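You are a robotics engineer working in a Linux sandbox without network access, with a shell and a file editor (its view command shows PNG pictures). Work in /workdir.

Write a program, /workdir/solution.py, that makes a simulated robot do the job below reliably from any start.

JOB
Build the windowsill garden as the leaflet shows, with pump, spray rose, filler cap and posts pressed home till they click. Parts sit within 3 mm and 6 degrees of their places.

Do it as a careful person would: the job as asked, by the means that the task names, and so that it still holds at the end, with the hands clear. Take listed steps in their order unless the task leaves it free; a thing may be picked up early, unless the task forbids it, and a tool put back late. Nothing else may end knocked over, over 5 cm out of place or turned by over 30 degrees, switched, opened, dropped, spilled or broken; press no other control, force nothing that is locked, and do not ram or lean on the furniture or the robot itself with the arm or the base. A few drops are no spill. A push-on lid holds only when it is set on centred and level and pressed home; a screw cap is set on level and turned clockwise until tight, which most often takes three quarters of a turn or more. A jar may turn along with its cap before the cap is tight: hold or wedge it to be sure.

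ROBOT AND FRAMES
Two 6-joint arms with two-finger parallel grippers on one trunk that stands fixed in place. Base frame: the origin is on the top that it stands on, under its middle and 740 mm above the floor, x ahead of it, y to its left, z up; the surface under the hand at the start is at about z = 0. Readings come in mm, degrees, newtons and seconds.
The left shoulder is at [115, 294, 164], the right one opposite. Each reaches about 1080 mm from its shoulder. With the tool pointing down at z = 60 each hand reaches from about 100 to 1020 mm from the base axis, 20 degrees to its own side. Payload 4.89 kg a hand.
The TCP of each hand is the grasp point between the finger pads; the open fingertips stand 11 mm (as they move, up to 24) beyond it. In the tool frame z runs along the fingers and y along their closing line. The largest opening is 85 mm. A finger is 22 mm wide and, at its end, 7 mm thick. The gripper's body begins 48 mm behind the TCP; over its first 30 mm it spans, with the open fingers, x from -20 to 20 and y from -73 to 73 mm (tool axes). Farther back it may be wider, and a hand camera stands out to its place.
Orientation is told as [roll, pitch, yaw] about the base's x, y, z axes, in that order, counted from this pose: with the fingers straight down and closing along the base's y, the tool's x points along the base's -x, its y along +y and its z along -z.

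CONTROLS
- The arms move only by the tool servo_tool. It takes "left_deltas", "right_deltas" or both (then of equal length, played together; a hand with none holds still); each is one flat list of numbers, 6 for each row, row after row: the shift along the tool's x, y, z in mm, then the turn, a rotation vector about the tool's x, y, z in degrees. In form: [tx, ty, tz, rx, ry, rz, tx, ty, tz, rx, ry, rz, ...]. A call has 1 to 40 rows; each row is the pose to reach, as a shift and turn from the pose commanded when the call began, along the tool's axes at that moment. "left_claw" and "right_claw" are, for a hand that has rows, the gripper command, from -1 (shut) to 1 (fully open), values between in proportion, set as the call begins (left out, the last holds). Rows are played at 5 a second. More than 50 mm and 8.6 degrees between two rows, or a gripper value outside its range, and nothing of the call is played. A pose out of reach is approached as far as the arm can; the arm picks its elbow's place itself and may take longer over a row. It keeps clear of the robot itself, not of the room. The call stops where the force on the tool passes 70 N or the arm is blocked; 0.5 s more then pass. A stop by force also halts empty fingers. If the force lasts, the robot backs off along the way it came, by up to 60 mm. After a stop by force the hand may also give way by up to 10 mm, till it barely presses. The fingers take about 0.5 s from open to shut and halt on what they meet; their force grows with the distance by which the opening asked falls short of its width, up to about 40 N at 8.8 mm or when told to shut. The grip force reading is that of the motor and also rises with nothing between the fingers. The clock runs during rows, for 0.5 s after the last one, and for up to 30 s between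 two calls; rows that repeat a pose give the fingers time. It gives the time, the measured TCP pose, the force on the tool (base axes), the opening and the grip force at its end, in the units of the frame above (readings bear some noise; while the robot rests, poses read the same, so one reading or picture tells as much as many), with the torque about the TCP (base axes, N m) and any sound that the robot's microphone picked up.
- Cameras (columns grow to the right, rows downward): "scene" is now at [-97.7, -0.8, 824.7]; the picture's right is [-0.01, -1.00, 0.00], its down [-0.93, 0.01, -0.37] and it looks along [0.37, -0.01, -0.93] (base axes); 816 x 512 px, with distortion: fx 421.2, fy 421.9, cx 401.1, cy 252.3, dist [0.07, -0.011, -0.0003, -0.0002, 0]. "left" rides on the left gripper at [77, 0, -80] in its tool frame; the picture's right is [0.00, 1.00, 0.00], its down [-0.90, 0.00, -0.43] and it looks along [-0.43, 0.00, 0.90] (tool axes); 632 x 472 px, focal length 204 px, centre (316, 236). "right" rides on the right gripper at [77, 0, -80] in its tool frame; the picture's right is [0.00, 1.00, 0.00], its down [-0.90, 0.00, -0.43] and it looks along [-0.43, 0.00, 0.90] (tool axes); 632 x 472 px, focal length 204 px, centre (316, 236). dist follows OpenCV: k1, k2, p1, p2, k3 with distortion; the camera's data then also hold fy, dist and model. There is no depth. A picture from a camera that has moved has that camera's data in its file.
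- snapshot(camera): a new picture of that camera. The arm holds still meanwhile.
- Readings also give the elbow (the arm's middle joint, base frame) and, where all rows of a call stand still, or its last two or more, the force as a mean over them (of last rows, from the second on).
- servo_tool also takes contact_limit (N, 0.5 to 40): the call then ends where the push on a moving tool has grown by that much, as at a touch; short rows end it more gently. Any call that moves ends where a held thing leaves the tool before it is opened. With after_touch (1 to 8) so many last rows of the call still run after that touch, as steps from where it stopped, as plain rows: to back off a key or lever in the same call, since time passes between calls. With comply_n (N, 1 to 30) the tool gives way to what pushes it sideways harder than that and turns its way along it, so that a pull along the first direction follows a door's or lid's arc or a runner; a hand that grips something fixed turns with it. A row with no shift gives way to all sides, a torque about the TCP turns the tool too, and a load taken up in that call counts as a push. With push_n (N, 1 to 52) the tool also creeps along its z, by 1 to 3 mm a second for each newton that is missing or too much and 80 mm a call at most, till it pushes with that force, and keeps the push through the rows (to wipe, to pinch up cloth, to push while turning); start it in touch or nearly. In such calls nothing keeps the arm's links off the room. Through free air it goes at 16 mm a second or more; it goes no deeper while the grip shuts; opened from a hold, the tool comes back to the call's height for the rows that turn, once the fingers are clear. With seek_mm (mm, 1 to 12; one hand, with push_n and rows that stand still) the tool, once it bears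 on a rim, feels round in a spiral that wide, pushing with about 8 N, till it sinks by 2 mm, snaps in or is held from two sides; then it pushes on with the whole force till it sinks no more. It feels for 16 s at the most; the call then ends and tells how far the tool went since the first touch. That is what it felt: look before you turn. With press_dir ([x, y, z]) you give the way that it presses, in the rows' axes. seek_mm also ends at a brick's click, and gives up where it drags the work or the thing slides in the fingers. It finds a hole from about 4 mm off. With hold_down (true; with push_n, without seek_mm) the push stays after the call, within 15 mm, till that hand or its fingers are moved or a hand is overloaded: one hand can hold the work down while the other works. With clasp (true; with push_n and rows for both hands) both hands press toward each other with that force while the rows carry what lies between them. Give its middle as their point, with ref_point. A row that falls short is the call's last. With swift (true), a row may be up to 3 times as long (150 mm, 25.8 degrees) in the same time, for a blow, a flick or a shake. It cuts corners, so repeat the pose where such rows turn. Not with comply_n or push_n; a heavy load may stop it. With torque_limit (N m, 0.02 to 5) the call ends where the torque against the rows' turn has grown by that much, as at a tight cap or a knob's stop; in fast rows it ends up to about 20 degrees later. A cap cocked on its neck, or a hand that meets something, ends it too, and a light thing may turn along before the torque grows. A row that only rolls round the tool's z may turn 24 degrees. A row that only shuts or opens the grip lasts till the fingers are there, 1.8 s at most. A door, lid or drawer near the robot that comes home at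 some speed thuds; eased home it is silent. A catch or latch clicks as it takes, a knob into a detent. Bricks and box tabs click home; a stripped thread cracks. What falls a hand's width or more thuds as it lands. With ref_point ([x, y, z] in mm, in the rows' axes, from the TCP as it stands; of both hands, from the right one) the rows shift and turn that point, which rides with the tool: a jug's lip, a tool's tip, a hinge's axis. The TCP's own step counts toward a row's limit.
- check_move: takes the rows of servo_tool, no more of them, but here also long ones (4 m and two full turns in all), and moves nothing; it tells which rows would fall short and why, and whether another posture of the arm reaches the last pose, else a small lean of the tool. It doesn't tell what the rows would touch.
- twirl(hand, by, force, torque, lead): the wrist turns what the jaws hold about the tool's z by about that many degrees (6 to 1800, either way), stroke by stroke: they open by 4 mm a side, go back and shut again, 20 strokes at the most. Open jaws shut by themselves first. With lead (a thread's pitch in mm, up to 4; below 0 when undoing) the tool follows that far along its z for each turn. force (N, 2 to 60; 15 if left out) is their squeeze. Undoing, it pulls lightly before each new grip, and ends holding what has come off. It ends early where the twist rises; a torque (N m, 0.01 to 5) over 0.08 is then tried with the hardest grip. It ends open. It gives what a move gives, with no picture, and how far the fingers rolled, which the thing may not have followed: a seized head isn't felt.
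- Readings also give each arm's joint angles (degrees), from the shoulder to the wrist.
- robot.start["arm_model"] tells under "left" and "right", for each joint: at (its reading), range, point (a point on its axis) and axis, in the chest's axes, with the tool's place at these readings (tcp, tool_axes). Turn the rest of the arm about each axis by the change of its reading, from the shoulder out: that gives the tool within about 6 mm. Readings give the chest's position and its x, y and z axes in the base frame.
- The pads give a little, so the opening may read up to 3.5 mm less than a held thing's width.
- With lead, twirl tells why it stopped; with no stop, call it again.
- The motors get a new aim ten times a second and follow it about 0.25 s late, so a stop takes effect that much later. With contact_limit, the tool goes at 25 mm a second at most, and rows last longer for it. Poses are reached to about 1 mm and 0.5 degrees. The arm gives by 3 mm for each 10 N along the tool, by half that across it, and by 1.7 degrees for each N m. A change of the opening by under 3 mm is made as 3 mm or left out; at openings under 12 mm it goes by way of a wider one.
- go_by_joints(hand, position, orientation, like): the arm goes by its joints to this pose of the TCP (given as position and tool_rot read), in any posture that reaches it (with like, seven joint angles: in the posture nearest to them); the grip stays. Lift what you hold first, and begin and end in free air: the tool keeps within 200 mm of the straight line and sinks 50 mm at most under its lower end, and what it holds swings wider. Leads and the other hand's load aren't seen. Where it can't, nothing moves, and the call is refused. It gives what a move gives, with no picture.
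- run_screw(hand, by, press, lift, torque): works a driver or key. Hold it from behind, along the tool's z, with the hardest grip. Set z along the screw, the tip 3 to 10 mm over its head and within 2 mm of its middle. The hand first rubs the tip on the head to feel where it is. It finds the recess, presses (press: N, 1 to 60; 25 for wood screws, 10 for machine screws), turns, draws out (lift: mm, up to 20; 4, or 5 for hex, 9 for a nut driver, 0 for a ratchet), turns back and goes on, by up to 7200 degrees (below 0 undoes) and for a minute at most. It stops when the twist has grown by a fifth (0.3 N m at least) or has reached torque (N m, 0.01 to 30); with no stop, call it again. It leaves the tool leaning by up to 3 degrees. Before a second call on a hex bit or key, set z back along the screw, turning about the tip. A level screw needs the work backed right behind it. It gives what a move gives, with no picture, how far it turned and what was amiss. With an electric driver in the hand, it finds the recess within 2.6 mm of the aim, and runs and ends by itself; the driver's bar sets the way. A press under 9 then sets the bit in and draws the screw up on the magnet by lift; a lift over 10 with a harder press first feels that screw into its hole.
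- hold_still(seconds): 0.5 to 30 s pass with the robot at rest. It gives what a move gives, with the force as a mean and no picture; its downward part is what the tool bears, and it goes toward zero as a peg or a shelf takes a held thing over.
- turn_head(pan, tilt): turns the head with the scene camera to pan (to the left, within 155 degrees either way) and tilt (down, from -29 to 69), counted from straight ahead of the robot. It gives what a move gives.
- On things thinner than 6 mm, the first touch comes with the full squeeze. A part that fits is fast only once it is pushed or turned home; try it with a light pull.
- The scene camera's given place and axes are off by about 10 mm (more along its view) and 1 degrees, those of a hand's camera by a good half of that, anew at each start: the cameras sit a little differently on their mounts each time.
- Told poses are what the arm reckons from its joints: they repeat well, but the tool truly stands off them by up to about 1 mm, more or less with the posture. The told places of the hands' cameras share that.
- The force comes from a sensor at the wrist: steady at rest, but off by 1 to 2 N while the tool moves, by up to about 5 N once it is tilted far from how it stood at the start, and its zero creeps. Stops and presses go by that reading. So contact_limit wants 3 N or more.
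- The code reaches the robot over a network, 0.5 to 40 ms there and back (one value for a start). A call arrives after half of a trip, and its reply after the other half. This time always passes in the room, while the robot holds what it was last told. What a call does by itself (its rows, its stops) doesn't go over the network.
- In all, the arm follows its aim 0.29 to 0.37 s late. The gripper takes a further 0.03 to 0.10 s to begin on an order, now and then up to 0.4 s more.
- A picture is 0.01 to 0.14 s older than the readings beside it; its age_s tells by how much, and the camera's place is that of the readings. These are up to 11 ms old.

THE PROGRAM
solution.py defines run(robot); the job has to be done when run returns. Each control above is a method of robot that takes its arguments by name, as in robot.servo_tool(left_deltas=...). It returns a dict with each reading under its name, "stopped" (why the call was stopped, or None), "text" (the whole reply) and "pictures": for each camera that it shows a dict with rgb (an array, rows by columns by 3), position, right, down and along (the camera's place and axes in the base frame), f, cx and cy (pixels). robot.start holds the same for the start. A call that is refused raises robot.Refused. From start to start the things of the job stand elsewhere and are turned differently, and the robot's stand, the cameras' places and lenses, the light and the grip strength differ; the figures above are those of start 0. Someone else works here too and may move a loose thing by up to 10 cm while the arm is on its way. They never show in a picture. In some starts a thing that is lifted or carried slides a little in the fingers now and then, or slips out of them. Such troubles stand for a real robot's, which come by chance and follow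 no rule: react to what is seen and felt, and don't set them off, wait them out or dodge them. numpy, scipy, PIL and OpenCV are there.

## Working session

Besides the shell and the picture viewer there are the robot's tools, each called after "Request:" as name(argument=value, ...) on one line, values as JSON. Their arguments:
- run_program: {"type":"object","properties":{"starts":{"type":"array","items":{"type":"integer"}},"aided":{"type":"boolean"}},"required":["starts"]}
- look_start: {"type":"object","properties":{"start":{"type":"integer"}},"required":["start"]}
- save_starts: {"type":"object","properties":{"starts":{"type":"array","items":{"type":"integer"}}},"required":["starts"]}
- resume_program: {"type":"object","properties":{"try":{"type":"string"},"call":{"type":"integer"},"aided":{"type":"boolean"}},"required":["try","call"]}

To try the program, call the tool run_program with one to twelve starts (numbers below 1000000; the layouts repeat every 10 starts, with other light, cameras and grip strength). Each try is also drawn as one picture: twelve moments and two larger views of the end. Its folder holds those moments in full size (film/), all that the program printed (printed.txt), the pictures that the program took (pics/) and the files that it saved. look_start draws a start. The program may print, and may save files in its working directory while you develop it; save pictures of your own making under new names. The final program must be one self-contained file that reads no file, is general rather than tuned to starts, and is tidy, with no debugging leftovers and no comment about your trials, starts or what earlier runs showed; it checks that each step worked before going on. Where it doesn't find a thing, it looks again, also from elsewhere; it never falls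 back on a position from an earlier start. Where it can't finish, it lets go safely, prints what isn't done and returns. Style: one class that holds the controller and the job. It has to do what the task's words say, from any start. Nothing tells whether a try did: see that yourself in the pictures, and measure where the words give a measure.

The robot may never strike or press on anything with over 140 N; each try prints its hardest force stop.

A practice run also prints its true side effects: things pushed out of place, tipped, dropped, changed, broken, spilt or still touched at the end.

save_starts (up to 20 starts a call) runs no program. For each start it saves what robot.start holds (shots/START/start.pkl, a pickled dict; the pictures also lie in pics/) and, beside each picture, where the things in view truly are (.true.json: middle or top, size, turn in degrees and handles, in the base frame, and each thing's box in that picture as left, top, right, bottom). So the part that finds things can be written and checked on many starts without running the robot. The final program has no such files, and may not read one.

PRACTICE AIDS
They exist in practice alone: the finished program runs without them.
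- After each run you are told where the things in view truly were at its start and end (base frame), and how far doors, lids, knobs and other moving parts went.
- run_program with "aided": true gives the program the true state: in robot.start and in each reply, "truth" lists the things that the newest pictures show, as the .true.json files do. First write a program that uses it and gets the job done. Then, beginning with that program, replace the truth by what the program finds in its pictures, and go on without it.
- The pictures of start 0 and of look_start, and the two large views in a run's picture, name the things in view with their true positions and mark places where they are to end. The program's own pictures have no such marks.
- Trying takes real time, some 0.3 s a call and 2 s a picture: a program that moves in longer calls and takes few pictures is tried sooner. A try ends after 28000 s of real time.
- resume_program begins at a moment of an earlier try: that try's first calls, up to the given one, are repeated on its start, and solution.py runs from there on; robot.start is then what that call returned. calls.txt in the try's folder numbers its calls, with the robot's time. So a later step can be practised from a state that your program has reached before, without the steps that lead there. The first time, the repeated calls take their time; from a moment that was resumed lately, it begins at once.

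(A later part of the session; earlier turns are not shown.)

```bash
cd /workdir && cat src/40_vision* src/45_detect*
```

```text
    # ------------------------------------------------------------------ pictures and model fitting

    def make_view(self, hand, picture):
        axes = np.stack([picture[name] for name in ('right', 'down', 'along')], 1)
        told = shift(*picture['position'])
        told[:3, :3] = Rotation.from_matrix(axes).as_matrix()
        return SimpleNamespace(hand=hand, told=told, tool=self.tool(hand), opening=self.opening(hand),
                               joints={name: self.joints(name) for name in HANDS},
                               focal=np.array([picture['f'], picture.get('fy', picture['f'])]),
                               centre=np.array([picture['cx'], picture['cy']]) - 0.5,
                               lens=np.array(picture.get('dist', np.zeros(5)), float),
                               rgb=np.array(picture['rgb']), maps={})

    def snap(self, hand):
        self.rest(hand)
        self.views.append(self.make_view(hand, self.robot.snapshot(camera=hand)['pictures'][hand]))
        return self.views[-1]

    def camera(self, view):
        return view.told @ self.mount[view.hand]

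    def project(self, view, points, camera=None):
        """Pixel places of points; far outside the picture for those behind the camera."""
        camera = self.camera(view) if camera is None else camera
        local = (points - camera[:3, 3]) @ camera[:3, :3]
        flat = np.where(local[..., 2:] > 5, local[..., :2] / np.maximum(local[..., 2:], 5), 9.0)
        if view.lens.any():
            squared = np.minimum((flat ** 2).sum(-1, keepdims=True), 4.0)
            flat = flat * (1 + view.lens[0] * squared + view.lens[1] * squared ** 2)
        return flat * view.focal + view.centre

    @staticmethod
    def sample(image, pixels):
        """An image's values at pixel places of any array shape."""
        flat = np.reshape(pixels, (-1, 2)).astype(np.float32)
        padded = np.resize(flat, (len(flat) // 1024 + 1, 1024, 2))
        values = cv2.remap(image, padded, None, cv2.INTER_LINEAR, borderMode=cv2.BORDER_REPLICATE)
        return values.reshape((-1,) + image.shape[2:])[:len(flat)].reshape(pixels.shape[:-1] + image.shape[2:])

    @staticmethod
    def contrast(view):
        """The picture as brightness and two stressed colour differences, smoothed."""
        if 'contrast' not in view.maps:
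            mix = np.array([[0.33, 0.34, 0.33], [0.7, -0.7, 0.0], [0.3, 0.3, -0.6]], np.float32)
            view.maps['contrast'] = cv2.GaussianBlur(view.rgb.astype(np.float32) @ mix.T, (0, 0), 0.6)
        return view.maps['contrast']

    def unhidden(self, view):
        """The mask of the pixels that are clear of the hand's own fingers."""
        height, width = view.rgb.shape[:2]
        if 'fingers' not in view.maps:
            mask = np.zeros((height, width), np.uint8)
            mask[3:-3, 3:-3] = 1
            tip, inner = fingertip(view.opening), view.opening / 2
            pieces = [[(x, y, z) for x in (-12.5, 12.5) for y in (inner - 1.5, inner + 14) for z in (tip + 1.5, tip - 40)],
                      [(x, y, z) for x in (-20, 20) for y, z in ((inner - 2, tip - 38), (inner + 32, tip - 42),
                                                                 (75, -75), (10, -70))],
                      [(x, y, z) for x in (-38, 38) for y in (0, 40) for z in (-72, -90)] + [(0, 0, -46), (0, 30, -46)]]
            for piece in pieces:
                for side in (-1, 1):
                    corners = self.project(view, carry(view.tool, np.multiply(piece, [1, side, 1])))
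                    cv2.fillConvexPoly(mask, cv2.convexHull(corners.round().astype(np.int32)), 0)
            view.maps['fingers'] = mask
        return view.maps['fingers']

    def uncovered(self, view, pixels):
        return self.sample(self.unhidden(view), pixels) > 0

    @staticmethod
    def outline(form, eye):
        """The edges of a shape that can be seen from a point, both in the shape's own frame."""
        edges = [form.edges]
        for low_radius, bottom, high_radius, top in form.cones:
            slope = (high_radius - low_radius) / (top - bottom)
            cosine = (low_radius + slope * (eye[2] - bottom)) / max(norm(eye[:2]), 1e-6)
            if abs(cosine) < 0.9:
                for angle in np.arctan2(eye[1], eye[0]) + np.arccos(cosine) * np.array([-1, 1]):
                    out = np.array([np.cos(angle), np.sin(angle), 0])
                    edges.append(line(low_radius * out + bottom * UP, high_radius * out + top * UP))
        edges = np.concatenate(edges)
        if form.hollow:
            return edges
        rays = eye - edges[:, :3]
        steps = np.r_[np.arange(2.0, 30, 2.0), np.arange(30.0, 150, 3.0)][:, None]
        depth = distance_to_blocks(edges[:, None, :3] + steps * (rays / norm(rays)[:, None])[:, None], form.blocks)
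        return edges[depth.min(axis=(1, 2)) > -0.4]

    def in_sight(self, view, points, blocks):
        """Whether points lie in the picture with none of the blocks before them."""
        seen = self.uncovered(view, self.project(view, points))
        if len(blocks) and seen.any():
            eye = self.camera(view)[:3, 3]
            rays = points[seen][:, None] + np.linspace(0.02, 0.9, 28)[:, None] * (eye - points[seen])[:, None]
            near = distance_to_blocks(rays[::6], blocks).min(axis=(0, 1)) < 40
            if near.any():
                seen[seen] = distance_to_blocks(rays, blocks[near]).min(axis=(1, 2)) > 0.0
        return seen

    def cross_edges(self, view, pose, form, offsets, blocks):
        """The visible edges of a shape, their pixel places and normals, and the picture's slopes across them."""
        edges = self.outline(form, carry(inverse(pose), [self.camera(view)[:3, 3]])[0])
        edges = edges[self.in_sight(view, carry(pose, edges[:, :3]), blocks)]
        pixels = self.project(view, carry(pose, edges[:, :3]))
        along = self.project(view, carry(pose, edges[:, :3] + edges[:, 3:])) - pixels
        along /= np.maximum(norm(along), 1e-6)[:, None]
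        across = along[:, ::-1] * [-1, 1]
        places = (pixels[:, None, None] + across[:, None, None] * offsets[:, None, None]
                  + along[:, None, None] * np.array([-1.2, 0, 1.2])[:, None])
        profile = self.sample(self.contrast(view), places).mean(2)
        level = profile[..., 0].mean(1, keepdims=True) + 40
        return edges, pixels, across, norm(profile[:, 2:] - profile[:, :-2]) / level

    def clarity(self, views, pose, form, *ignored):
        """The share of a shape's edges that stand out from their surroundings, however faint they are."""
        offsets = np.arange(-7, 7.1, 0.5)
        slopes = np.concatenate([self.cross_edges(view, pose, form, offsets, self.screens(view, *ignored))[-1]
                                 for view in views])
        if not len(slopes):
            return 0.0
        near = slopes[:, np.abs(offsets[1:-1]) <= 1].max(1)
        around = np.percentile(slopes[:, np.abs(offsets[1:-1]) >= 2], 60, axis=1)
        return np.clip((near - 1.3 * around) / (0.6 * near + 0.004), 0, 1).sum() / (len(slopes) + 3)

    def match_edges(self, view, pose, form, reach, blocks=()):
        """Looks across each visible edge of a shape for the nearest strong edge in the picture."""
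        offsets = np.arange(-reach - 1.5, reach + 1.6, 0.5)
        edges, pixels, across, strength = self.cross_edges(view, pose, form, offsets, blocks)
        before, here, after = strength[:, :-2], strength[:, 1:-1], strength[:, 2:]
        merit = np.where((here >= before) & (here > after), here / (here + 0.08), 0)
        merit = merit * np.exp(-0.5 * (offsets[2:-2] / (0.6 * reach + 0.3)) ** 2)
        rows, best = np.arange(len(edges)), merit.argmax(1)
        before, here, after = before[rows, best], here[rows, best], after[rows, best]
        found = offsets[2:-2][best] + 0.25 * (after - before) / np.maximum(2 * here - before - after, 1e-6)
        weight = np.where(merit[rows, best] > 0, here ** 2 / (here ** 2 + 0.025 ** 2), 0)
        found = np.where(weight > 0, found, 0)
        return SimpleNamespace(view=view, edges=edges, pixels=pixels + across * found[:, None], across=across,
                               weight=weight, offset=found)

    def trace(self, view, thing):
        """A shape made of those edges of a thing that a picture shows, each set just where it is seen."""
        match = self.match_edges(view, thing.pose, thing.form, 2, self.screens(view, thing))
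        camera = inverse(thing.pose) @ self.camera(view)
        depth = (match.edges[:, :3] - camera[:3, 3]) @ camera[:3, 2]
        match.edges[:, :3] += (match.across * (match.offset * depth)[:, None] / view.focal) @ camera[:3, :2].T
        return SimpleNamespace(edges=match.edges[match.weight > 0.4], cones=(), hollow=True)

    def misfit(self, match, pose, camera=None, softness=0.6):
        """Weighted pixel distances to the matched edges, with large ones softened."""
        away = ((self.project(match.view, carry(pose, match.edges[:, :3]), camera) - match.pixels) * match.across).sum(1)
        return np.sign(away) * np.sqrt(match.weight * np.log1p((away / softness) ** 2))

    def fit(self, views, pose, form, spread, reaches=(5, 3, 1.5), ignored=(), frame=None):
        """Fits a shape's pose to the pictures; also tells the share of its edges that the pictures bear out.

        spread is the doubt about each of the three shifts and turns, in the given frame or at the shape's origin.
        """
        frame = shift(*pose[:3, 3]) if frame is None else frame
        spread, local = np.array(spread, float), inverse(frame) @ pose
        free = np.eye(6)[spread > 0] * spread

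        def posed(values):
            return frame @ twist(values @ free) @ local

        def matched(values, reach):
            return [self.match_edges(view, posed(values), form, reach, blocks) for view, blocks in zip(views, screens)]

        values, screens = np.zeros(len(free)), [self.screens(view, *ignored) for view in views]
        for reach in reaches:
            matches = matched(values, reach)
            values = least_squares(lambda trial: np.concatenate(
                [trial] + [self.misfit(match, posed(trial), None, 0.3 * reach) for match in matches]),
                values, max_nfev=12).x
        return posed(values), self.support(matched(values, 1.5))

    def edge_map(self, view, slack):
        """For eight directions, how much more of an edge lies within slack pixels than is usual nearby."""
        if ('edges', slack) not in view.maps:
            image = cv2.GaussianBlur(self.contrast(view), (0, 0), 0.55)
            level = cv2.blur(image[..., 0], (9, 9)) + 40
            dx, dy = (cv2.Sobel(image, cv2.CV_32F, a, 1 - a, scale=1 / 8) for a in (1, 0))
            xx, xy, yy = (cv2.GaussianBlur((a * b).sum(-1), (0, 0), 0.7) for a, b in ((dx, dx), (dx, dy), (dy, dy)))
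            disc = cv2.getStructuringElement(cv2.MORPH_ELLIPSE, (2 * slack + 1,) * 2)
            layers = []
            for angle in np.arange(8) * np.pi / 8:
                cos, sin = float(np.cos(angle)), float(np.sin(angle))
                along = np.sqrt(np.maximum(cos * cos * xx + 2 * cos * sin * xy + sin * sin * yy, 0))
                across = np.sqrt(np.maximum(xx + yy - along ** 2, 0))
                strength = np.maximum(across - 1.5 * along, 0) / level
                layer = cv2.dilate(strength / (strength + 0.015), disc)
                layers.append(layer - 0.7 * cv2.GaussianBlur(layer, (0, 0), 5 + slack))
            view.maps['edges', slack] = (np.array(layers) * 125).astype(np.int8)
        return view.maps['edges', slack]

    def edge_evidence(self, view, poses, edges, slack):
        """For each pose, the summed edge strength along the given edges and the number of them in the picture."""
        total, count = [], []
        layers = self.edge_map(view, slack)
        for first in range(0, len(poses), 4000):
            some = poses[first:first + 4000]
            pixels = self.project(view, carry(some, edges[:, :3]))
            along = self.project(view, carry(some, edges[:, :3] + edges[:, 3:])) - pixels
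            layer = np.rint(np.arctan2(along[..., 1], along[..., 0]) * 8 / np.pi).astype(int) % 8
            seen = self.uncovered(view, pixels)
            column, row = np.moveaxis(np.rint(pixels * seen[..., None]).astype(int), -1, 0)
            total.append((layers[layer, row, column] * seen).sum(1, dtype=float) / 125)
            count.append(seen.sum(1))
        return np.concatenate(total), np.concatenate(count)

    def rate(self, views, poses, edges, slack):
        total, count = np.sum([self.edge_evidence(view, poses, edges, slack) for view in views], 0)
        return total / (count + 0.7 * len(edges))

    def search(self, views, form, centre, reach, step, yaw_step, slack, by_colour=False):
        """The likeliest upright poses of a shape within reach (x, y, yaw) of a pose, best first."""
        def around(pose, halves, steps):
            axes = [np.arange(-int(half / by), int(half / by) + 1) * by for half, by in zip(halves, steps)]
            return pose @ flat_poses(*[axis.ravel() for axis in np.meshgrid(*axes)])

        steps = np.array([step, step, yaw_step])
        poses = around(centre, reach, steps)
        if by_colour:
            spots = carry(poses, np.linspace(form.paint.min(0), form.paint.max(0), 7))
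            colour = sum(self.sample(self.tint(view, form.colour), self.project(view, spots))
                         * self.uncovered(view, self.project(view, spots)).astype(np.float32) for view in views)
            poses = poses[np.argsort(-np.sqrt(colour).sum(1))[:8000]]
        rating, found = self.rate(views, poses, form.marks, slack), []
        for _ in range(6):
            best = poses[rating.argmax()]
            rating[(norm(poses[:, :2, 3] - best[:2, 3]) < 2.5 * step)
                   & (poses[:, :2, 0] @ best[:2, 0] > np.cos(np.radians(2.5 * yaw_step)))] = -1
            fine = around(best, steps, steps / 3)
            fine_rating = self.rate(views, fine, form.marks, slack - 2)
            found.append((fine_rating.max(), fine[fine_rating.argmax()]))
        return [pose for _, pose in sorted(found, key=lambda one: -one[0])]

    def calibrate(self, views, things, reaches):
        """Fits both cameras' mounts and the places of upright things to the same pictures."""
        scale = np.array([6.0, 6.0, 10.0, 0.8, 0.8, 0.8])
        for reach in reaches:
            matches = [(index, self.match_edges(view, thing.pose, SHAPES[thing.kind], reach, self.screens(view, thing)))
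                       for index, thing in enumerate(things) for view in views]

            def unpack(values):
                return ({hand: twist(part * scale) for hand, part in zip(HANDS, values[:12].reshape(2, 6))},
                        [thing.pose @ flat_poses(*part) for thing, part in zip(things, values[12:].reshape(-1, 3))])

            def misfits(values):
                mounts, poses = unpack(values)
                return np.concatenate([values[:12], values[12:] / 20] + [
                    self.misfit(match, poses[index], match.view.told @ mounts[match.view.hand], 0.3 * reach)
                    for index, match in matches if len(match.edges)])

            start = np.concatenate([untwist(self.mount[hand]) / scale for hand in HANDS] + [np.zeros(3 * len(things))])
            self.mount, poses = unpack(least_squares(misfits, start, max_nfev=8).x)
            for thing, pose in zip(things, poses):
                thing.pose = pose
        for view in views:
            view.maps.pop('fingers', None)
        return {hand: self.support([match for _, match in matches if match.view.hand == hand]) for hand in HANDS}

    @staticmethod
    def support(matches):
        """The share of the matched edges that lie where they were looked for."""
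        shares = np.concatenate([[]] + [match.weight * np.exp(-0.5 * match.offset ** 2) for match in matches])
        return shares.sum() / (len(shares) + 3)


    # ------------------------------------------------------------------ finding things

    def balance(self, views, table):
        """Takes the table's colour as each camera sees it."""
        grid = carry(table.pose, [(x, y, 0) for x in range(-600, 601, 40) for y in range(-440, 441, 40)])
        for hand in HANDS:
            seen = np.concatenate([self.sample(view.rgb, self.project(view, grid[self.in_sight(view, grid, ())]))
                                   for view in views if view.hand == hand])
            tone = np.log(seen[seen.max(1) < max(245, np.percentile(seen.max(1), 20))] + 12.0)
            self.table_tone[hand] = np.float32(np.median(tone - tone.mean(1, keepdims=True), 0))

    def tint(self, view, colour):
        """How much each pixel has of a colour; the step from the table to a thing of that colour is about 1."""
        if colour not in view.maps:
            tones = np.log(cv2.GaussianBlur(view.rgb, (0, 0), 0.6) + np.float32(12)) - self.table_tone[view.hand]
            red, green, blue = np.moveaxis(tones, -1, 0)
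            hues = red - green, blue - (red + green) / 2
            share = np.prod([np.clip(np.minimum(hue - low, high - hue) / 0.16 + 0.5, 0, 1)
                             for hue, (low, high) in zip(hues, COLOURS[colour])], 0)
            view.maps[colour] = np.uint8(50 * np.maximum(share * (5.6 - green) / 0.7 if colour == 'black' else share, 0))
        return view.maps[colour] / np.float32(50)

    def silhouette(self, view, pose, form):
        """Pixel places round the coloured part of a shape, and the outward directions there."""
        hulls = [cv2.convexHull(np.float32(self.project(view, carry(pose, piece))))[:, 0] for piece in form.pieces]
        found = []
        for hull in hulls:
            ring = np.r_[hull, hull[:1]]
            lengths = np.r_[0, np.cumsum(norm(np.diff(ring, axis=0)))]
            points = np.transpose([np.interp(np.arange(32) / 32 * lengths[-1], lengths, axis) for axis in ring.T])
            along = np.roll(points, -1, 0) - np.roll(points, 1, 0)
            outward = along[:, ::-1] * [1, -1] / np.maximum(norm(along), 1e-6)[:, None]
            found += [np.r_[point, way] for point, way in zip(points, outward)
                      if all(cv2.pointPolygonTest(other, tuple(point + 1.5 * way), False) < 0 for other in hulls)]
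        return np.hsplit(np.reshape(found, (-1, 4)), 2)

    def fill(self, view, pose, form, offsets=((0, 0, 0),)):
        """The share of a shape's outline at which its colour ends, for each of some small shifts."""
        points, outward = self.silhouette(view, pose, form)
        middle = carry(pose, [form.middle])
        points = points + (self.project(view, middle + offsets) - self.project(view, middle))[:, None]
        inner, outer, farther = (self.sample(self.tint(view, form.colour), points + reach * outward)
                                 for reach in (-1.7, 1.7, 4.5))
        seen = self.uncovered(view, points + 4.5 * outward)
        return (np.clip((inner - np.maximum(outer, farther)) / 0.45, 0, 1) * seen).sum(1) / (seen.sum(1) + 3)

    def remoteness(self, view, points):
        """The distance from the camera to points, counted as longer where the view of them is flat."""
        rays = self.camera(view)[:3, 3] - points
        return norm(rays) / np.clip(1.4 * rays[..., 2] / norm(rays), 0.1, 1)

    def witnesses(self, views, pose, form, *ignored):
        """The nearest few views that show most of a shape."""
        points = carry(pose, (form.paint[::len(form.paint) // 12 + 1] + form.middle) / 2 + UP)
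        ranges = [self.remoteness(view, points.mean(0)) for view in views]
        found = [(distance, view) for distance, view in sorted(zip(ranges, views), key=lambda pair: pair[0])
                 if self.in_sight(view, points, self.screens(view, *ignored)).mean() > 0.6]
        return [view for distance, view in found[:4] if distance < 2 * found[0][0]]

    def settle(self, views, pose, form, *ignored, reaches=(4, 3, 2, 1.5)):
        """Fits a resting shape to the pictures; gives its pose and how well they bear it out."""
        spin = 0 if form.round and abs(pose[2, 2]) > 0.99 else 8
        pose, support = self.fit(views, pose, form, (6, 6, 0, 0, 0, spin), reaches, ignored)
        if form.colour is None:
            return pose, self.clarity(views, pose, form, *ignored)
        return pose, (support + np.mean([self.fill(view, pose, form) for view in views])) / 2

    def hints(self, views, form, stance, places):
        """For places on the table, how much the pictures speak for a shape there."""
        middle, sizes = carry(stance, [form.middle])[0], np.ptp(form.paint, axis=0)
        compass = circle(1.0, 0)[::2, :2]
        total, weights = np.zeros(len(places)), np.full(len(places), 0.05)
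        for view in views:
            eye = self.camera(view)[:3, 3]
            ranges = norm(places + middle - eye)
            near = self.in_sight(view, places + middle, ()) & (ranges < 800)
            if not near.any():
                continue
            if form.colour:
                pixels = self.project(view, places[near] + middle)[:, None]
                inner, outer = (self.sample(self.tint(view, form.colour), pixels + compass * (
                    size * view.focal[0] / ranges[near])[:, None, None]).mean(1)
                    for size in (0.3 * sizes.min(), 0.9 * sizes.max()))
                values = np.clip(inner - outer, -0.3, 1.5)
            else:
                toward = np.degrees(np.arctan2(*(eye - places[near]).T[1::-1]))
                edges = self.outline(form, np.array([400.0, 0, 500]))[::2]
                poses = flat_poses(*places[near].T[:2], toward, places[near, 2])
                values = self.edge_evidence(view, poses, edges, 1 + (eye[2] < 350))[0] / len(edges)
            weight = np.minimum(350 / self.remoteness(view, places[near]), 1) ** 2
            total[near] += weight * values
            weights[near] += weight
        return total / weights

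    def lay(self, views, form, stance, place):
        """The few poses near a place in which a resting shape best meets the pictures."""
        offsets = np.array([shift(x, y) for x in range(-16, 17, 2) for y in range(-16, 17, 2)])
        found = []
        for yaw in [0] if form.round and abs(stance[2, 2]) > 0.99 else range(0, 360, 12):
            pose = flat_poses(*place[:2], yaw, place[2]) @ stance
            poses, rating = offsets @ pose, 0
            for view in views:
                eye = carry(inverse(pose), [self.camera(view)[:3, 3]])[0]
                edges = self.outline(form, eye)[::2]
                rating = rating + self.edge_evidence(view, poses, edges, 1 + (norm(eye) < 350))[0] / len(edges)
                if form.colour:
                    rating += self.fill(view, pose, form, offsets[:, :3, 3]) / 2
            found.append((rating.max(), poses[rating.argmax()]))
        return [pose for _, pose in sorted(found, key=lambda one: -one[0])[:4]]

    def identify(self, views, kind, stances, place):
        """Score, kind and pose of what best explains the pictures of a place: that part, or one that looks like it."""
        rivals = [(kind, stance) for stance in stances]
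        rivals += [(RIVALS[kind], stance) for stance in SHAPES[RIVALS[kind]].stances[:2]] if kind in RIVALS else []
        seeing = self.witnesses(views, shift(*place) @ stances[0], SHAPES[kind])
        found = [(score, name, pose) for name, stance in rivals if seeing
                 for first in self.lay(seeing, SHAPES[name], stance, place)
                 for pose, score in [self.settle(seeing, first, SHAPES[name])]]
        return max(found, key=lambda one: one[0], default=(0.0, kind, None))

    def sightings(self, views, kind, places, stances):
        """Score, kind and pose of what is seen at the places that most look like a kind of part."""
        form, found = SHAPES[kind], []
        rating = np.max([self.hints(views, form, stance, places) for stance in stances], 0)
        least = max(0.4 * rating.max(initial=0), 0.1 if form.colour else 0.04)
        while len(found) < 8 and rating.max(initial=0) > least:
            place = places[rating.argmax()]
            rating[norm(places - place) < 30] = 0
            found.append(self.identify(views, kind, stances, place))
        return [one for one in found if one[0] > 0.35]
```

```bash
cd /workdir && cat src/50_world* src/55_survey* src/60_grasp*
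```

```text
    # ------------------------------------------------------------------ what is known of the surroundings

    @staticmethod
    def blocks_of(kind, pose):
        """Upright blocks that cover a thing at a pose."""
        blocks = SHAPES[kind].blocks.copy()
        middles = carry(pose, np.c_[blocks[:, :2], blocks[:, 6:].mean(1)])
        half = np.c_[blocks[:, 3:5], (blocks[:, 7] - blocks[:, 6]) / 2]
        yaw = heading(pose)
        if tilt_of(pose) > 8:
            yaw = np.degrees(np.arctan2(pose[1, 2], pose[0, 2]))
            half[:, :2] += blocks[:, 5:6]
            half = half @ np.abs(turn('z', -yaw) @ pose)[:3, :3].T
            blocks[:, 5] = 0
        return np.c_[middles[:, :2], np.full(len(blocks), yaw), half[:, :2], blocks[:, 5],
                     middles[:, 2] - half[:, 2], middles[:, 2] + half[:, 2]]

    def solids(self, *ignored):
        kept = [thing for thing in self.things if not any(thing is other for other in ignored)]
        return np.concatenate([MAST] + [self.blocks_of(thing.kind, thing.pose) for thing in kept])

    def obstacles(self, *ignored):
        """Lost things still count where they were; until the table is found, so does all low space ahead."""
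        if self.table is None:
            return np.r_[MAST, [block(1000, 0, 650, 1500, 0, 420)]]
        return np.concatenate([self.solids(self.carried, *ignored)]
                              + [self.blocks_of(ghost.kind, ghost.pose) for ghost in self.ghosts])

    def screens(self, view, *ignored):
        """All that may hide something in a picture, the arms included."""
        if 'arms' not in view.maps:
            view.maps['arms'] = np.array([
                drum(0.9 * radius, z - 0.8 * radius, z + 0.8 * radius, x, y) for hand in HANDS
                for centres, radii in self.arm_balls(hand, view.joints[hand], FULL_OPENING)[:4 + (hand != view.hand)]
                for (x, y, z), radius in zip(centres[0], radii) if radius > 15])
        return np.r_[self.solids(*ignored), view.maps['arms']]

    def add(self, kind, pose):
        self.things.append(SimpleNamespace(kind=kind, form=SHAPES[kind], pose=pose, seat=None))
        if not self.missing(kind):
            self.ghosts = [ghost for ghost in self.ghosts if ghost.kind != kind]
        return self.things[-1]

    def lose(self, thing):
        self.things = [other for other in self.things if other is not thing]
        self.ghosts.append(thing)

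    def all_of(self, kind):
        return [thing for thing in self.things if thing.kind == kind]

    def free_places(self, step, gap, *ignored):
        """A grid of places on the table that keep a gap from all that is known."""
        places = carry(self.table.pose, [(x, y, 0) for x in range(-620, 621, step) for y in range(-470, 471, step)])
        blocks = np.r_[self.solids(*ignored), [drum(70, 0, 100, SHOULDER[0], side * SHOULDER[1]) for side in (-1, 1)]]
        blocks = blocks[blocks[:, 6] < 40]
        return np.concatenate([some[distance_to_blocks(some + 8 * UP, blocks).min(1) > gap]
                               for some in np.array_split(places, len(places) // 4000 + 1)])

    def landing_places(self):
        """A fine grid of places where a part that has fallen may lie: on the table, on the deck or in the open tank."""
        places = [self.free_places(5, 6)]
        for thing in self.all_of('deck') + [self.tank] * (self.base() is self.tank):
            level = thing.form.blocks[0, 7]
            grid = carry(thing.pose, list(product(range(-135, 136, 5), range(-65, 66, 5), [level])))
            places.append(grid[distance_to_blocks(grid + 8 * UP, self.solids()).min(1) > 6])
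        return np.concatenate(places)

    def base(self):
        """The large part of the garden that is best seen from above."""
        return next((deck for deck in self.all_of('deck') if deck.seat is not None), self.tank)

    def move_garden(self, pose):
        """Takes a new pose of the garden's base, for all that is seated."""
        change = pose @ inverse(self.base().pose)
        for thing in self.things:
            if thing.seat is not None:
                thing.pose = change @ thing.pose


    # ------------------------------------------------------------------ looking around

    def look_at(self, point, distance, hands=HANDS, ignored=()):
        """Takes a picture of a point from a side that it has not been seen from; None if there is no way to."""
        earlier = np.array([self.camera(view)[:3, 3] - point for view in self.views] + [1e4 * UP])
        earlier = earlier[norm(earlier) < 1.6 * distance]
        choices = []
        for hand in hands:
            yaw, pitch, stretch = (axis.ravel() for axis in np.meshgrid(np.arange(0, 360, 20), [-45, -20, 0, 20],
                                                                        [1.0, 1.3, 1.7]))
            poses = turn('z', yaw) @ turn('y', pitch) @ DOWNWARD
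            sights = poses[:, :3, :3] @ SIGHT
            eyes = point - sights * (distance * stretch)[:, None]
            poses[:, :3, 3] = eyes - poses[:, :3, :3] @ CAMERA
            joints = self.postures(hand, poses)
            for k in np.flatnonzero(np.isfinite(joints).all(1)):
                sameness = (-earlier @ sights[k] / norm(earlier)).max(initial=0.6)
                choices.append((np.abs((joints[k] - self.joints(hand)) * JOINT_WEIGHT).max() / 80 + 4 * stretch[k]
                                + abs(pitch[k] + 15) / 40 + 8 * sameness + (not self.parked(self.other(hand))),
                                hand, poses[k], joints[k], eyes[k]))
        blocks, solids = self.obstacles(), self.solids(*ignored)
        for _, hand, pose, joints, eye in sorted(choices, key=lambda choice: choice[0])[:200]:
            if (distance_to_blocks(np.linspace(point, eye, 40)[3:], solids).min() > 3
                    and self.clearance(hand, joints, blocks, floor=PART_HEIGHT)[0] > TRAVEL_MARGIN + 5):
                self.park(self.other(hand))
                if self.travel(hand, pose):
                    return self.snap(hand)
        return None

    def overview(self, turned):
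        """Pictures all round from high up, with each hand in turn."""
        for hand in HANDS:
            self.park(self.other(hand))
            side = self.mirror(hand)
            for x, yaw, pitch in ((480, -75, 0), (480, 0, -22), (480, 80, 0), (400, 140, 8)):
                pose = shift(x, -150 - 2 * turned, 470) @ turn('z', yaw + turned) @ turn('y', pitch) @ DOWNWARD
                self.travel(hand, side @ pose @ side)
                self.snap(hand)

    def find_workplace(self):
        """Finds tank, deck, table and leaflet in the pictures so far, and sets the cameras right by them."""
        views, self.things, self.table = self.views, [], None
        self.mount = {hand: np.eye(4) for hand in HANDS}
        for kind in ('tank', 'deck'):
            self.add(kind, self.search(views, SHAPES[kind], shift(450, -50), (350, 560, 90), 16, 6, 4)[0])
        if min(self.calibrate(views, self.things, (8, 6, 4, 3, 2, 1.5)).values()) < 0.55:
            return False
        self.tank = self.things[0]
        # The tank stands toward the back of the table.
        poses = np.array([self.search(views, SHAPES['table'], self.tank.pose @ turn('z', flip) @ shift(y=-130),
                                      (120, 100, 10), 15, 2, 4)[0] for flip in (0, 180)])
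        self.table = self.add('table', poses[self.rate(views, poses, SHAPES['table'].marks, 2).argmax()])
        self.add('leaflet', self.search(views, SHAPES['leaflet'], self.table.pose @ shift(0, 200), (520, 200, 24),
                                        16, 6, 4)[0])
        self.calibrate(views, self.things, (4, 3, 2, 1.5))
        self.balance(views, self.table)
        return True

    def find_large(self, kind):
        """Finds a long thing that lies on the table, looking from elsewhere as long as the pictures leave a doubt."""
        form, self.sought = SHAPES[kind], []
        for _ in range(8):
            poses = self.search(self.views, form, self.table.pose, (620, 470, 90), 14, 6 if form.colour else 10, 4,
                                form.colour is not None)
            poses = [pose @ turn('z', flip) @ form.stances[-1] for pose in poses for flip in (0, 180)[:len(form.stances)]]
            seen = [(self.witnesses(self.views, pose, form), pose) for pose in poses]
            pose, score = max([self.settle(views, pose, form, reaches=(6, 4, 3, 2, 1.5)) for views, pose in seen if views]
                              + [(None, 0)], key=lambda one: one[1])
            if score > SURE + 0.1:
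                return self.add(kind, pose)
            middle = carry(pose, [form.middle])[0] if score > 0.45 else None
            if middle is None or any(norm(middle - other) < 100 for other in self.sought):
                middle = self.least_seen()
            self.sought.append(middle)
            self.look_at(middle, 350)
        return None

    def least_seen(self):
        """The middle of the free part of the table that the pictures so far show worst."""
        places = self.free_places(50, 15) + 20 * UP
        seen = sum(self.in_sight(view, places, self.screens(view)) * (300 / norm(places - self.camera(view)[:3, 3])) ** 3
                   for view in self.views) + sum(norm(places - point) < 150 for point in self.sought)
        want = (norm(places[:, None] - places) < 180) @ (1 / (0.15 + seen))
        return places[want.argmax()]

    def missing(self, kind):
        return len(self.all_of(kind)) < SHAPES[kind].count

    def find_small(self, places, kinds, fallen):
        """Adds the missing parts that a close picture surely shows, and gives the places of doubtful sightings."""
        found = []
        for kind in filter(self.missing, kinds):
            stances = SHAPES[kind].stances if fallen else SHAPES[kind].stances[kind == 'pump':][:1]
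            found += self.sightings(self.views, kind, places, stances)
        doubts = []
        for score, kind, pose in sorted(found, key=lambda one: -one[0]):
            middle = carry(pose, [SHAPES[kind].middle])[0]
            taken = distance_to_blocks(middle, self.solids()).min() < 8 or any(norm(middle - other) < 25 for other in doubts)
            if self.missing(kind) and not taken:
                nearest = self.witnesses(self.views, pose, SHAPES[kind])[:1]
                if score > SURE and any(self.remoteness(view, middle) < CLOSE for view in nearest):
                    self.add(kind, pose)
                elif len(doubts) < sum(SHAPES[kind].count - len(self.all_of(kind)) for kind in kinds):
                    doubts.append(middle)
        return doubts

    def hunt(self, kinds, fallen=False, rounds=12):
        """Looks at doubtful sightings and badly seen places until no part of these kinds is missing."""
        self.sought = []
        for _ in range(rounds):
            doubts = self.find_small(self.landing_places() if fallen else self.free_places(5, 6), kinds, fallen)
            if not any(map(self.missing, kinds)):
                break
            doubts += [carry(ghost.pose, [ghost.form.middle])[0] for ghost in self.ghosts if ghost.kind in kinds]
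            doubts = [point for point in doubts if sum(norm(point - other) < 30 for other in self.sought) < 2]
            known = len(self.views)
            for point in sorted(doubts, key=lambda place: place[1]):
                if not any(self.remoteness(view, point) < CLOSE - 30
                           and self.in_sight(view, point[None], self.screens(view))[0] for view in self.views[known:]):
                    self.look_at(point, 230)
            self.sought += doubts or [self.least_seen()]
            if not doubts:
                self.look_at(self.sought[-1], 330)

    def orient(self, thing, evidence):
        """Turns a thing's pose by half a turn if the pictures speak more for that."""
        thing.pose = max((thing.pose, thing.pose @ turn('z', 180)), key=evidence)

    def orient_deck(self, deck):
        views = self.witnesses(self.views, deck.pose, deck.form, deck)
        self.orient(deck, lambda pose: self.support([self.match_edges(view, pose, DECK_FITTINGS, 1.5) for view in views]))

    def find_posts(self, holder, least=0.0):
        """Adds the missing posts that stand in the holder."""
        form = SHAPES['post']
        poses = [holder.pose @ shift(x, 0, 32 - POST_FOOT) for x in (-50, 0, 50)]
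        fits = [self.settle(views, pose, form, reaches=(2, 1.5)) for pose in poses
                for views in [self.witnesses(self.views, pose, form)] if views]
        for pose, score in sorted(fits, key=lambda one: -one[1]):
            if self.missing('post') and score > least and all(norm(pose - post.pose).max() > 20 for post in self.all_of('post')):
                self.add('post', pose)

    def seek(self, kind):
        """Looks for what is missing of a kind, first where it last was."""
        if kind in SMALL_PARTS:
            return self.hunt([kind], True)
        for ghost in self.ghosts:
            for _ in range(2 * (ghost.kind == kind)):
                self.look_at(carry(ghost.pose, [ghost.form.middle])[0], 300)
        if kind == 'post':
            for holder in self.all_of('holder'):
                views = self.witnesses(self.views, holder.pose, holder.form, holder)
                if views and not self.confirm(holder, views, SURE + 0.1):
                    for post in self.all_of('post'):
                        if post.seat is None and tilt_of(post.pose) < 8:
                            self.lose(post)
            holder = self.find_large('holder') if self.missing('holder') else self.all_of('holder')[0]
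            if holder:
                self.find_posts(holder, SURE - 0.08)
        if self.missing(kind) and self.find_large(kind) and kind == 'deck':
            self.look_at(self.things[-1].pose[:3, 3] + 15 * UP, 220, ignored=self.things[-1:])
            self.orient_deck(self.things[-1])

    def seek_garden(self):
        """Finds the garden again, should it have been moved."""
        base, self.views = self.base(), []
        seated = [thing for thing in self.things if thing.seat is not None]
        for _ in range(3):
            self.look_at(base.pose[:3, 3] + 50 * UP, 380, ignored=seated)
        poses = self.search(self.views, base.form, base.pose, (130, 130, 48), 12, 6, 4)
        pose, support = max((self.fit(self.views, pose, base.form, (6, 6, 0, 0, 0, 4), (6, 4, 3, 2, 1.5), seated)
                             for pose in poses), key=lambda one: one[1])
        if support > 0.5:
            self.move_garden(pose)

    def survey(self):
        """Finds everything on the table and calibrates the hand cameras on tank and deck."""
        for hand in HANDS:
            self.rise(hand)
        for turned in (0, 30, -30):
            self.overview(turned)
            if self.find_workplace():
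                break
        else:
            return False
        deck, holder = self.all_of('deck')[0], self.find_large('holder')
        if holder is None:
            return False
        self.find_posts(holder)
        for hand in HANDS[::-1]:
            for thing, height, count in ((self.tank, 50, 4), (deck, 15, 1)):
                for _ in range(count):
                    self.look_at(thing.pose[:3, 3] + height * UP, 220, [hand], [thing])
        self.orient(self.tank, lambda pose: sum(self.fill(view, pose, self.tank.form)[0] for view in self.views
                                                if carry(inverse(pose), [self.camera(view)[:3, 3]])[0, 1] < -120))
        self.orient_deck(deck)
        self.calibrate(self.views, [self.tank, deck, holder], (3, 2, 1.5, 1.5))
        self.tank.seat = np.eye(4)
        self.find_large('bar')
        self.hunt(SMALL_PARTS)
        return True

    # ------------------------------------------------------------------ choosing grasps

    @staticmethod
    def grasps(thing):
        """The ways to take a thing as it rests: its pose in the hand, the width, and the tool poses that give both."""
        pose, found = thing.pose, []
        ground = carry(pose, thing.form.skin)[:, 2].min()
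        for rank, (width, x, z, depth, axis) in enumerate(GRIPS[thing.kind]):
            if axis is not None and abs(pose[2, axis]) > 0.3:
                continue
            middle = carry(pose, [[x, 0, z]])[0]
            standing = axis is None and abs(pose[2, 2]) > 0.8
            closing = pose[:3, axis] if axis is not None else pose[:3, 1] if standing else np.cross(UP, pose[:3, 2])
            for flip in (0,) if standing else (0, 180):
                yaw = np.degrees(np.arctan2(closing[1], closing[0])) - 90 + flip
                for pitch in (0, 15, -15, 30, -30, 42, -42, 52, -52, 62, -62):
                    sunk = depth * np.cos(np.radians(pitch)) + 11 * abs(np.sin(np.radians(pitch))) + 2.5 + ground - middle[2]
                    if sunk > depth + 3:
                        continue
                    tool = (shift(*middle + max(sunk, 0) * UP) @ turn('z', yaw) @ turn('y', pitch) @ DOWNWARD
                            @ shift(z=depth - fingertip(width)))
                    held = inverse(tool) @ pose
                    if axis is None:
                        held = held @ turn('z', np.degrees(np.arctan2(-held[1, 0], held[1, 1])))
                    spins = np.arange(0, 360, 15) if standing else np.zeros(1)
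                    found.append(SimpleNamespace(held=held, width=width, cost=1.2 * rank + max(sunk, 0) / 4,
                                                 tools=shift(*middle) @ turn('z', spins) @ shift(*-middle) @ tool))
        return found

    def effort(self, hand, tools, opening, blocks, beside):
        """How awkward each tool pose is to come down to; infinite where that can't be done."""
        costs = np.full(len(tools), np.inf)
        tilts = np.degrees(np.arccos(np.clip(-tools[:, 2, 2], -1, 1)))
        joints = [self.postures(hand, shift(z=height) @ tools) for height in (0, 30, 60, HOVER)]
        kept = np.flatnonzero(np.isfinite(joints).all((0, 2)) & (tilts < 66))
        gaps = np.full(len(tools), np.inf)
        for level, margin in zip(joints, (1.0, 2.0, 3.0, 5.0)):
            if len(kept):
                gap = self.clearance(hand, level[kept], blocks, opening, floor=-20.0, beside=beside)
                gaps[kept] = np.minimum(gaps[kept], gap)
                kept = kept[gap > margin]
        if len(kept):
            room = np.minimum(joints[0] - JOINT_LOW, JOINT_HIGH - joints[0])[kept].min(1)
            low = self.clearance(hand, joints[0][kept], MAST, opening, beside=beside) < 1.0
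            costs[kept] = np.where(low, np.inf, tilts[kept] / 12 + 16 / (gaps[kept] + 1) + 10 / (room + 4)
                                   + np.abs(joints[0][kept, 5]) / 300)
        return costs

    def spots(self, thing):
        """Free places near the tank where a thing can be set down for a new grip."""
        size = norm(thing.form.skin[:, :2]).max()
        places = self.free_places(40, size + 30, thing)
        blocks = self.solids(thing)
        room = distance_to_blocks(places + 20 * UP, blocks).min(1) - size
        headroom = distance_to_blocks(places + 130 * UP, blocks).min(1)
        reach = np.min([np.abs(norm(places - carry(self.mirror(hand), [SHOULDER])[0] * [1, 1, 0]) - 520)
                        for hand in HANDS], 0)
        rim = (np.array([625, 476]) - np.abs(carry(inverse(self.table.pose), places)[:, :2])).min(1) - size
        cost = (norm(places - self.tank.pose[:3, 3]) / 150 + reach / 150 + 200 / room + 200 / np.maximum(headroom, 1)
                + 250 / np.maximum(rim, 1) + 3 * (norm(places - thing.pose[:3, 3]) < 60))
        chosen = []
        for place in places[cost.argsort()]:
            if len(chosen) < 5 and all(norm(place - other) > 100 for other in chosen):
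                chosen.append(place)
        return chosen

    def destinations(self, thing, seat):
        """Groups of poses that a thing may be put in, each pose with a cost: its seat, or steps toward that."""
        groups = [] if seat is None else [(True, seat @ turn('z', np.arange(0, 360, SYMMETRY.get(thing.kind, 15))), 0.0)]
        flats = np.array([flat_poses(*place[:2], yaw) for place in self.spots(thing) for yaw in range(0, 360, 30)])
        if thing.kind != 'post' and len(flats):
            groups.append((False, flats, 7.0))
        if thing.pose[2, 2] < 0.8 and len(flats):
            # A lying thing is best stood up when its top points toward an arm.
            lying = thing.pose if thing.pose[2, 2] > -0.8 else thing.form.stances[1]
            ends = flats @ shift(*-carry(lying, [thing.form.middle])[0, :2]) @ lying
            toward = np.array([SHOULDER[0], 0]) + np.sign(ends[:, 1, 3:]) * [0, -SHOULDER[1]] - ends[:, :2, 3]
            groups.append((False, ends, 22 - 4 * (ends[:, :2, 2] * toward).sum(1) / norm(toward)))
        return groups

    def choose(self, thing, seat, variety):
        """The best way to bring a thing to its seat or a step nearer to that; None if there is none.

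        variety blurs the costs, so that a way that has failed is not chosen again and again.
        """
        blocks, groups = self.obstacles(thing), self.destinations(thing, seat)
        best = SimpleNamespace(cost=np.inf)
        for beside, grasp, hand in product(PARKINGS, self.grasps(thing), HANDS):
            tilt = np.degrees(np.arccos(-grasp.tools[0, 2, 2]))
            start = grasp.cost + 3 * (beside is not PARKINGS[0]) + 0.5 * (not self.parked(self.other(hand)))
            start += self.random.uniform(0, variety)
            if start + tilt / 12 + 1 > best.cost:
                continue
            picks = start + self.effort(hand, grasp.tools, grasp.width + PLAY, blocks, beside)
            picks += self.random.uniform(0, variety, len(picks))
            for seated, ends, extra in groups:
                extra = extra + self.random.uniform(0, variety, len(ends))
                upright = -grasp.held[2, 2] > np.cos(np.radians(SEAT_TILT.get(thing.kind, 2)))
                if picks.min() + extra.min() + 1 < best.cost and (upright or not seated):
                    puts = extra + self.effort(hand, ends @ inverse(grasp.held), grasp.width + RELEASE, blocks, beside)
                    if picks.min() + puts.min() < best.cost:
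                        best = SimpleNamespace(cost=picks.min() + puts.min(), hand=hand, beside=beside, seated=seated,
                                               tool=grasp.tools[picks.argmin()], held=grasp.held, width=grasp.width,
                                               end=ends[puts.argmin()])
        return best if np.isfinite(best.cost) else None
```

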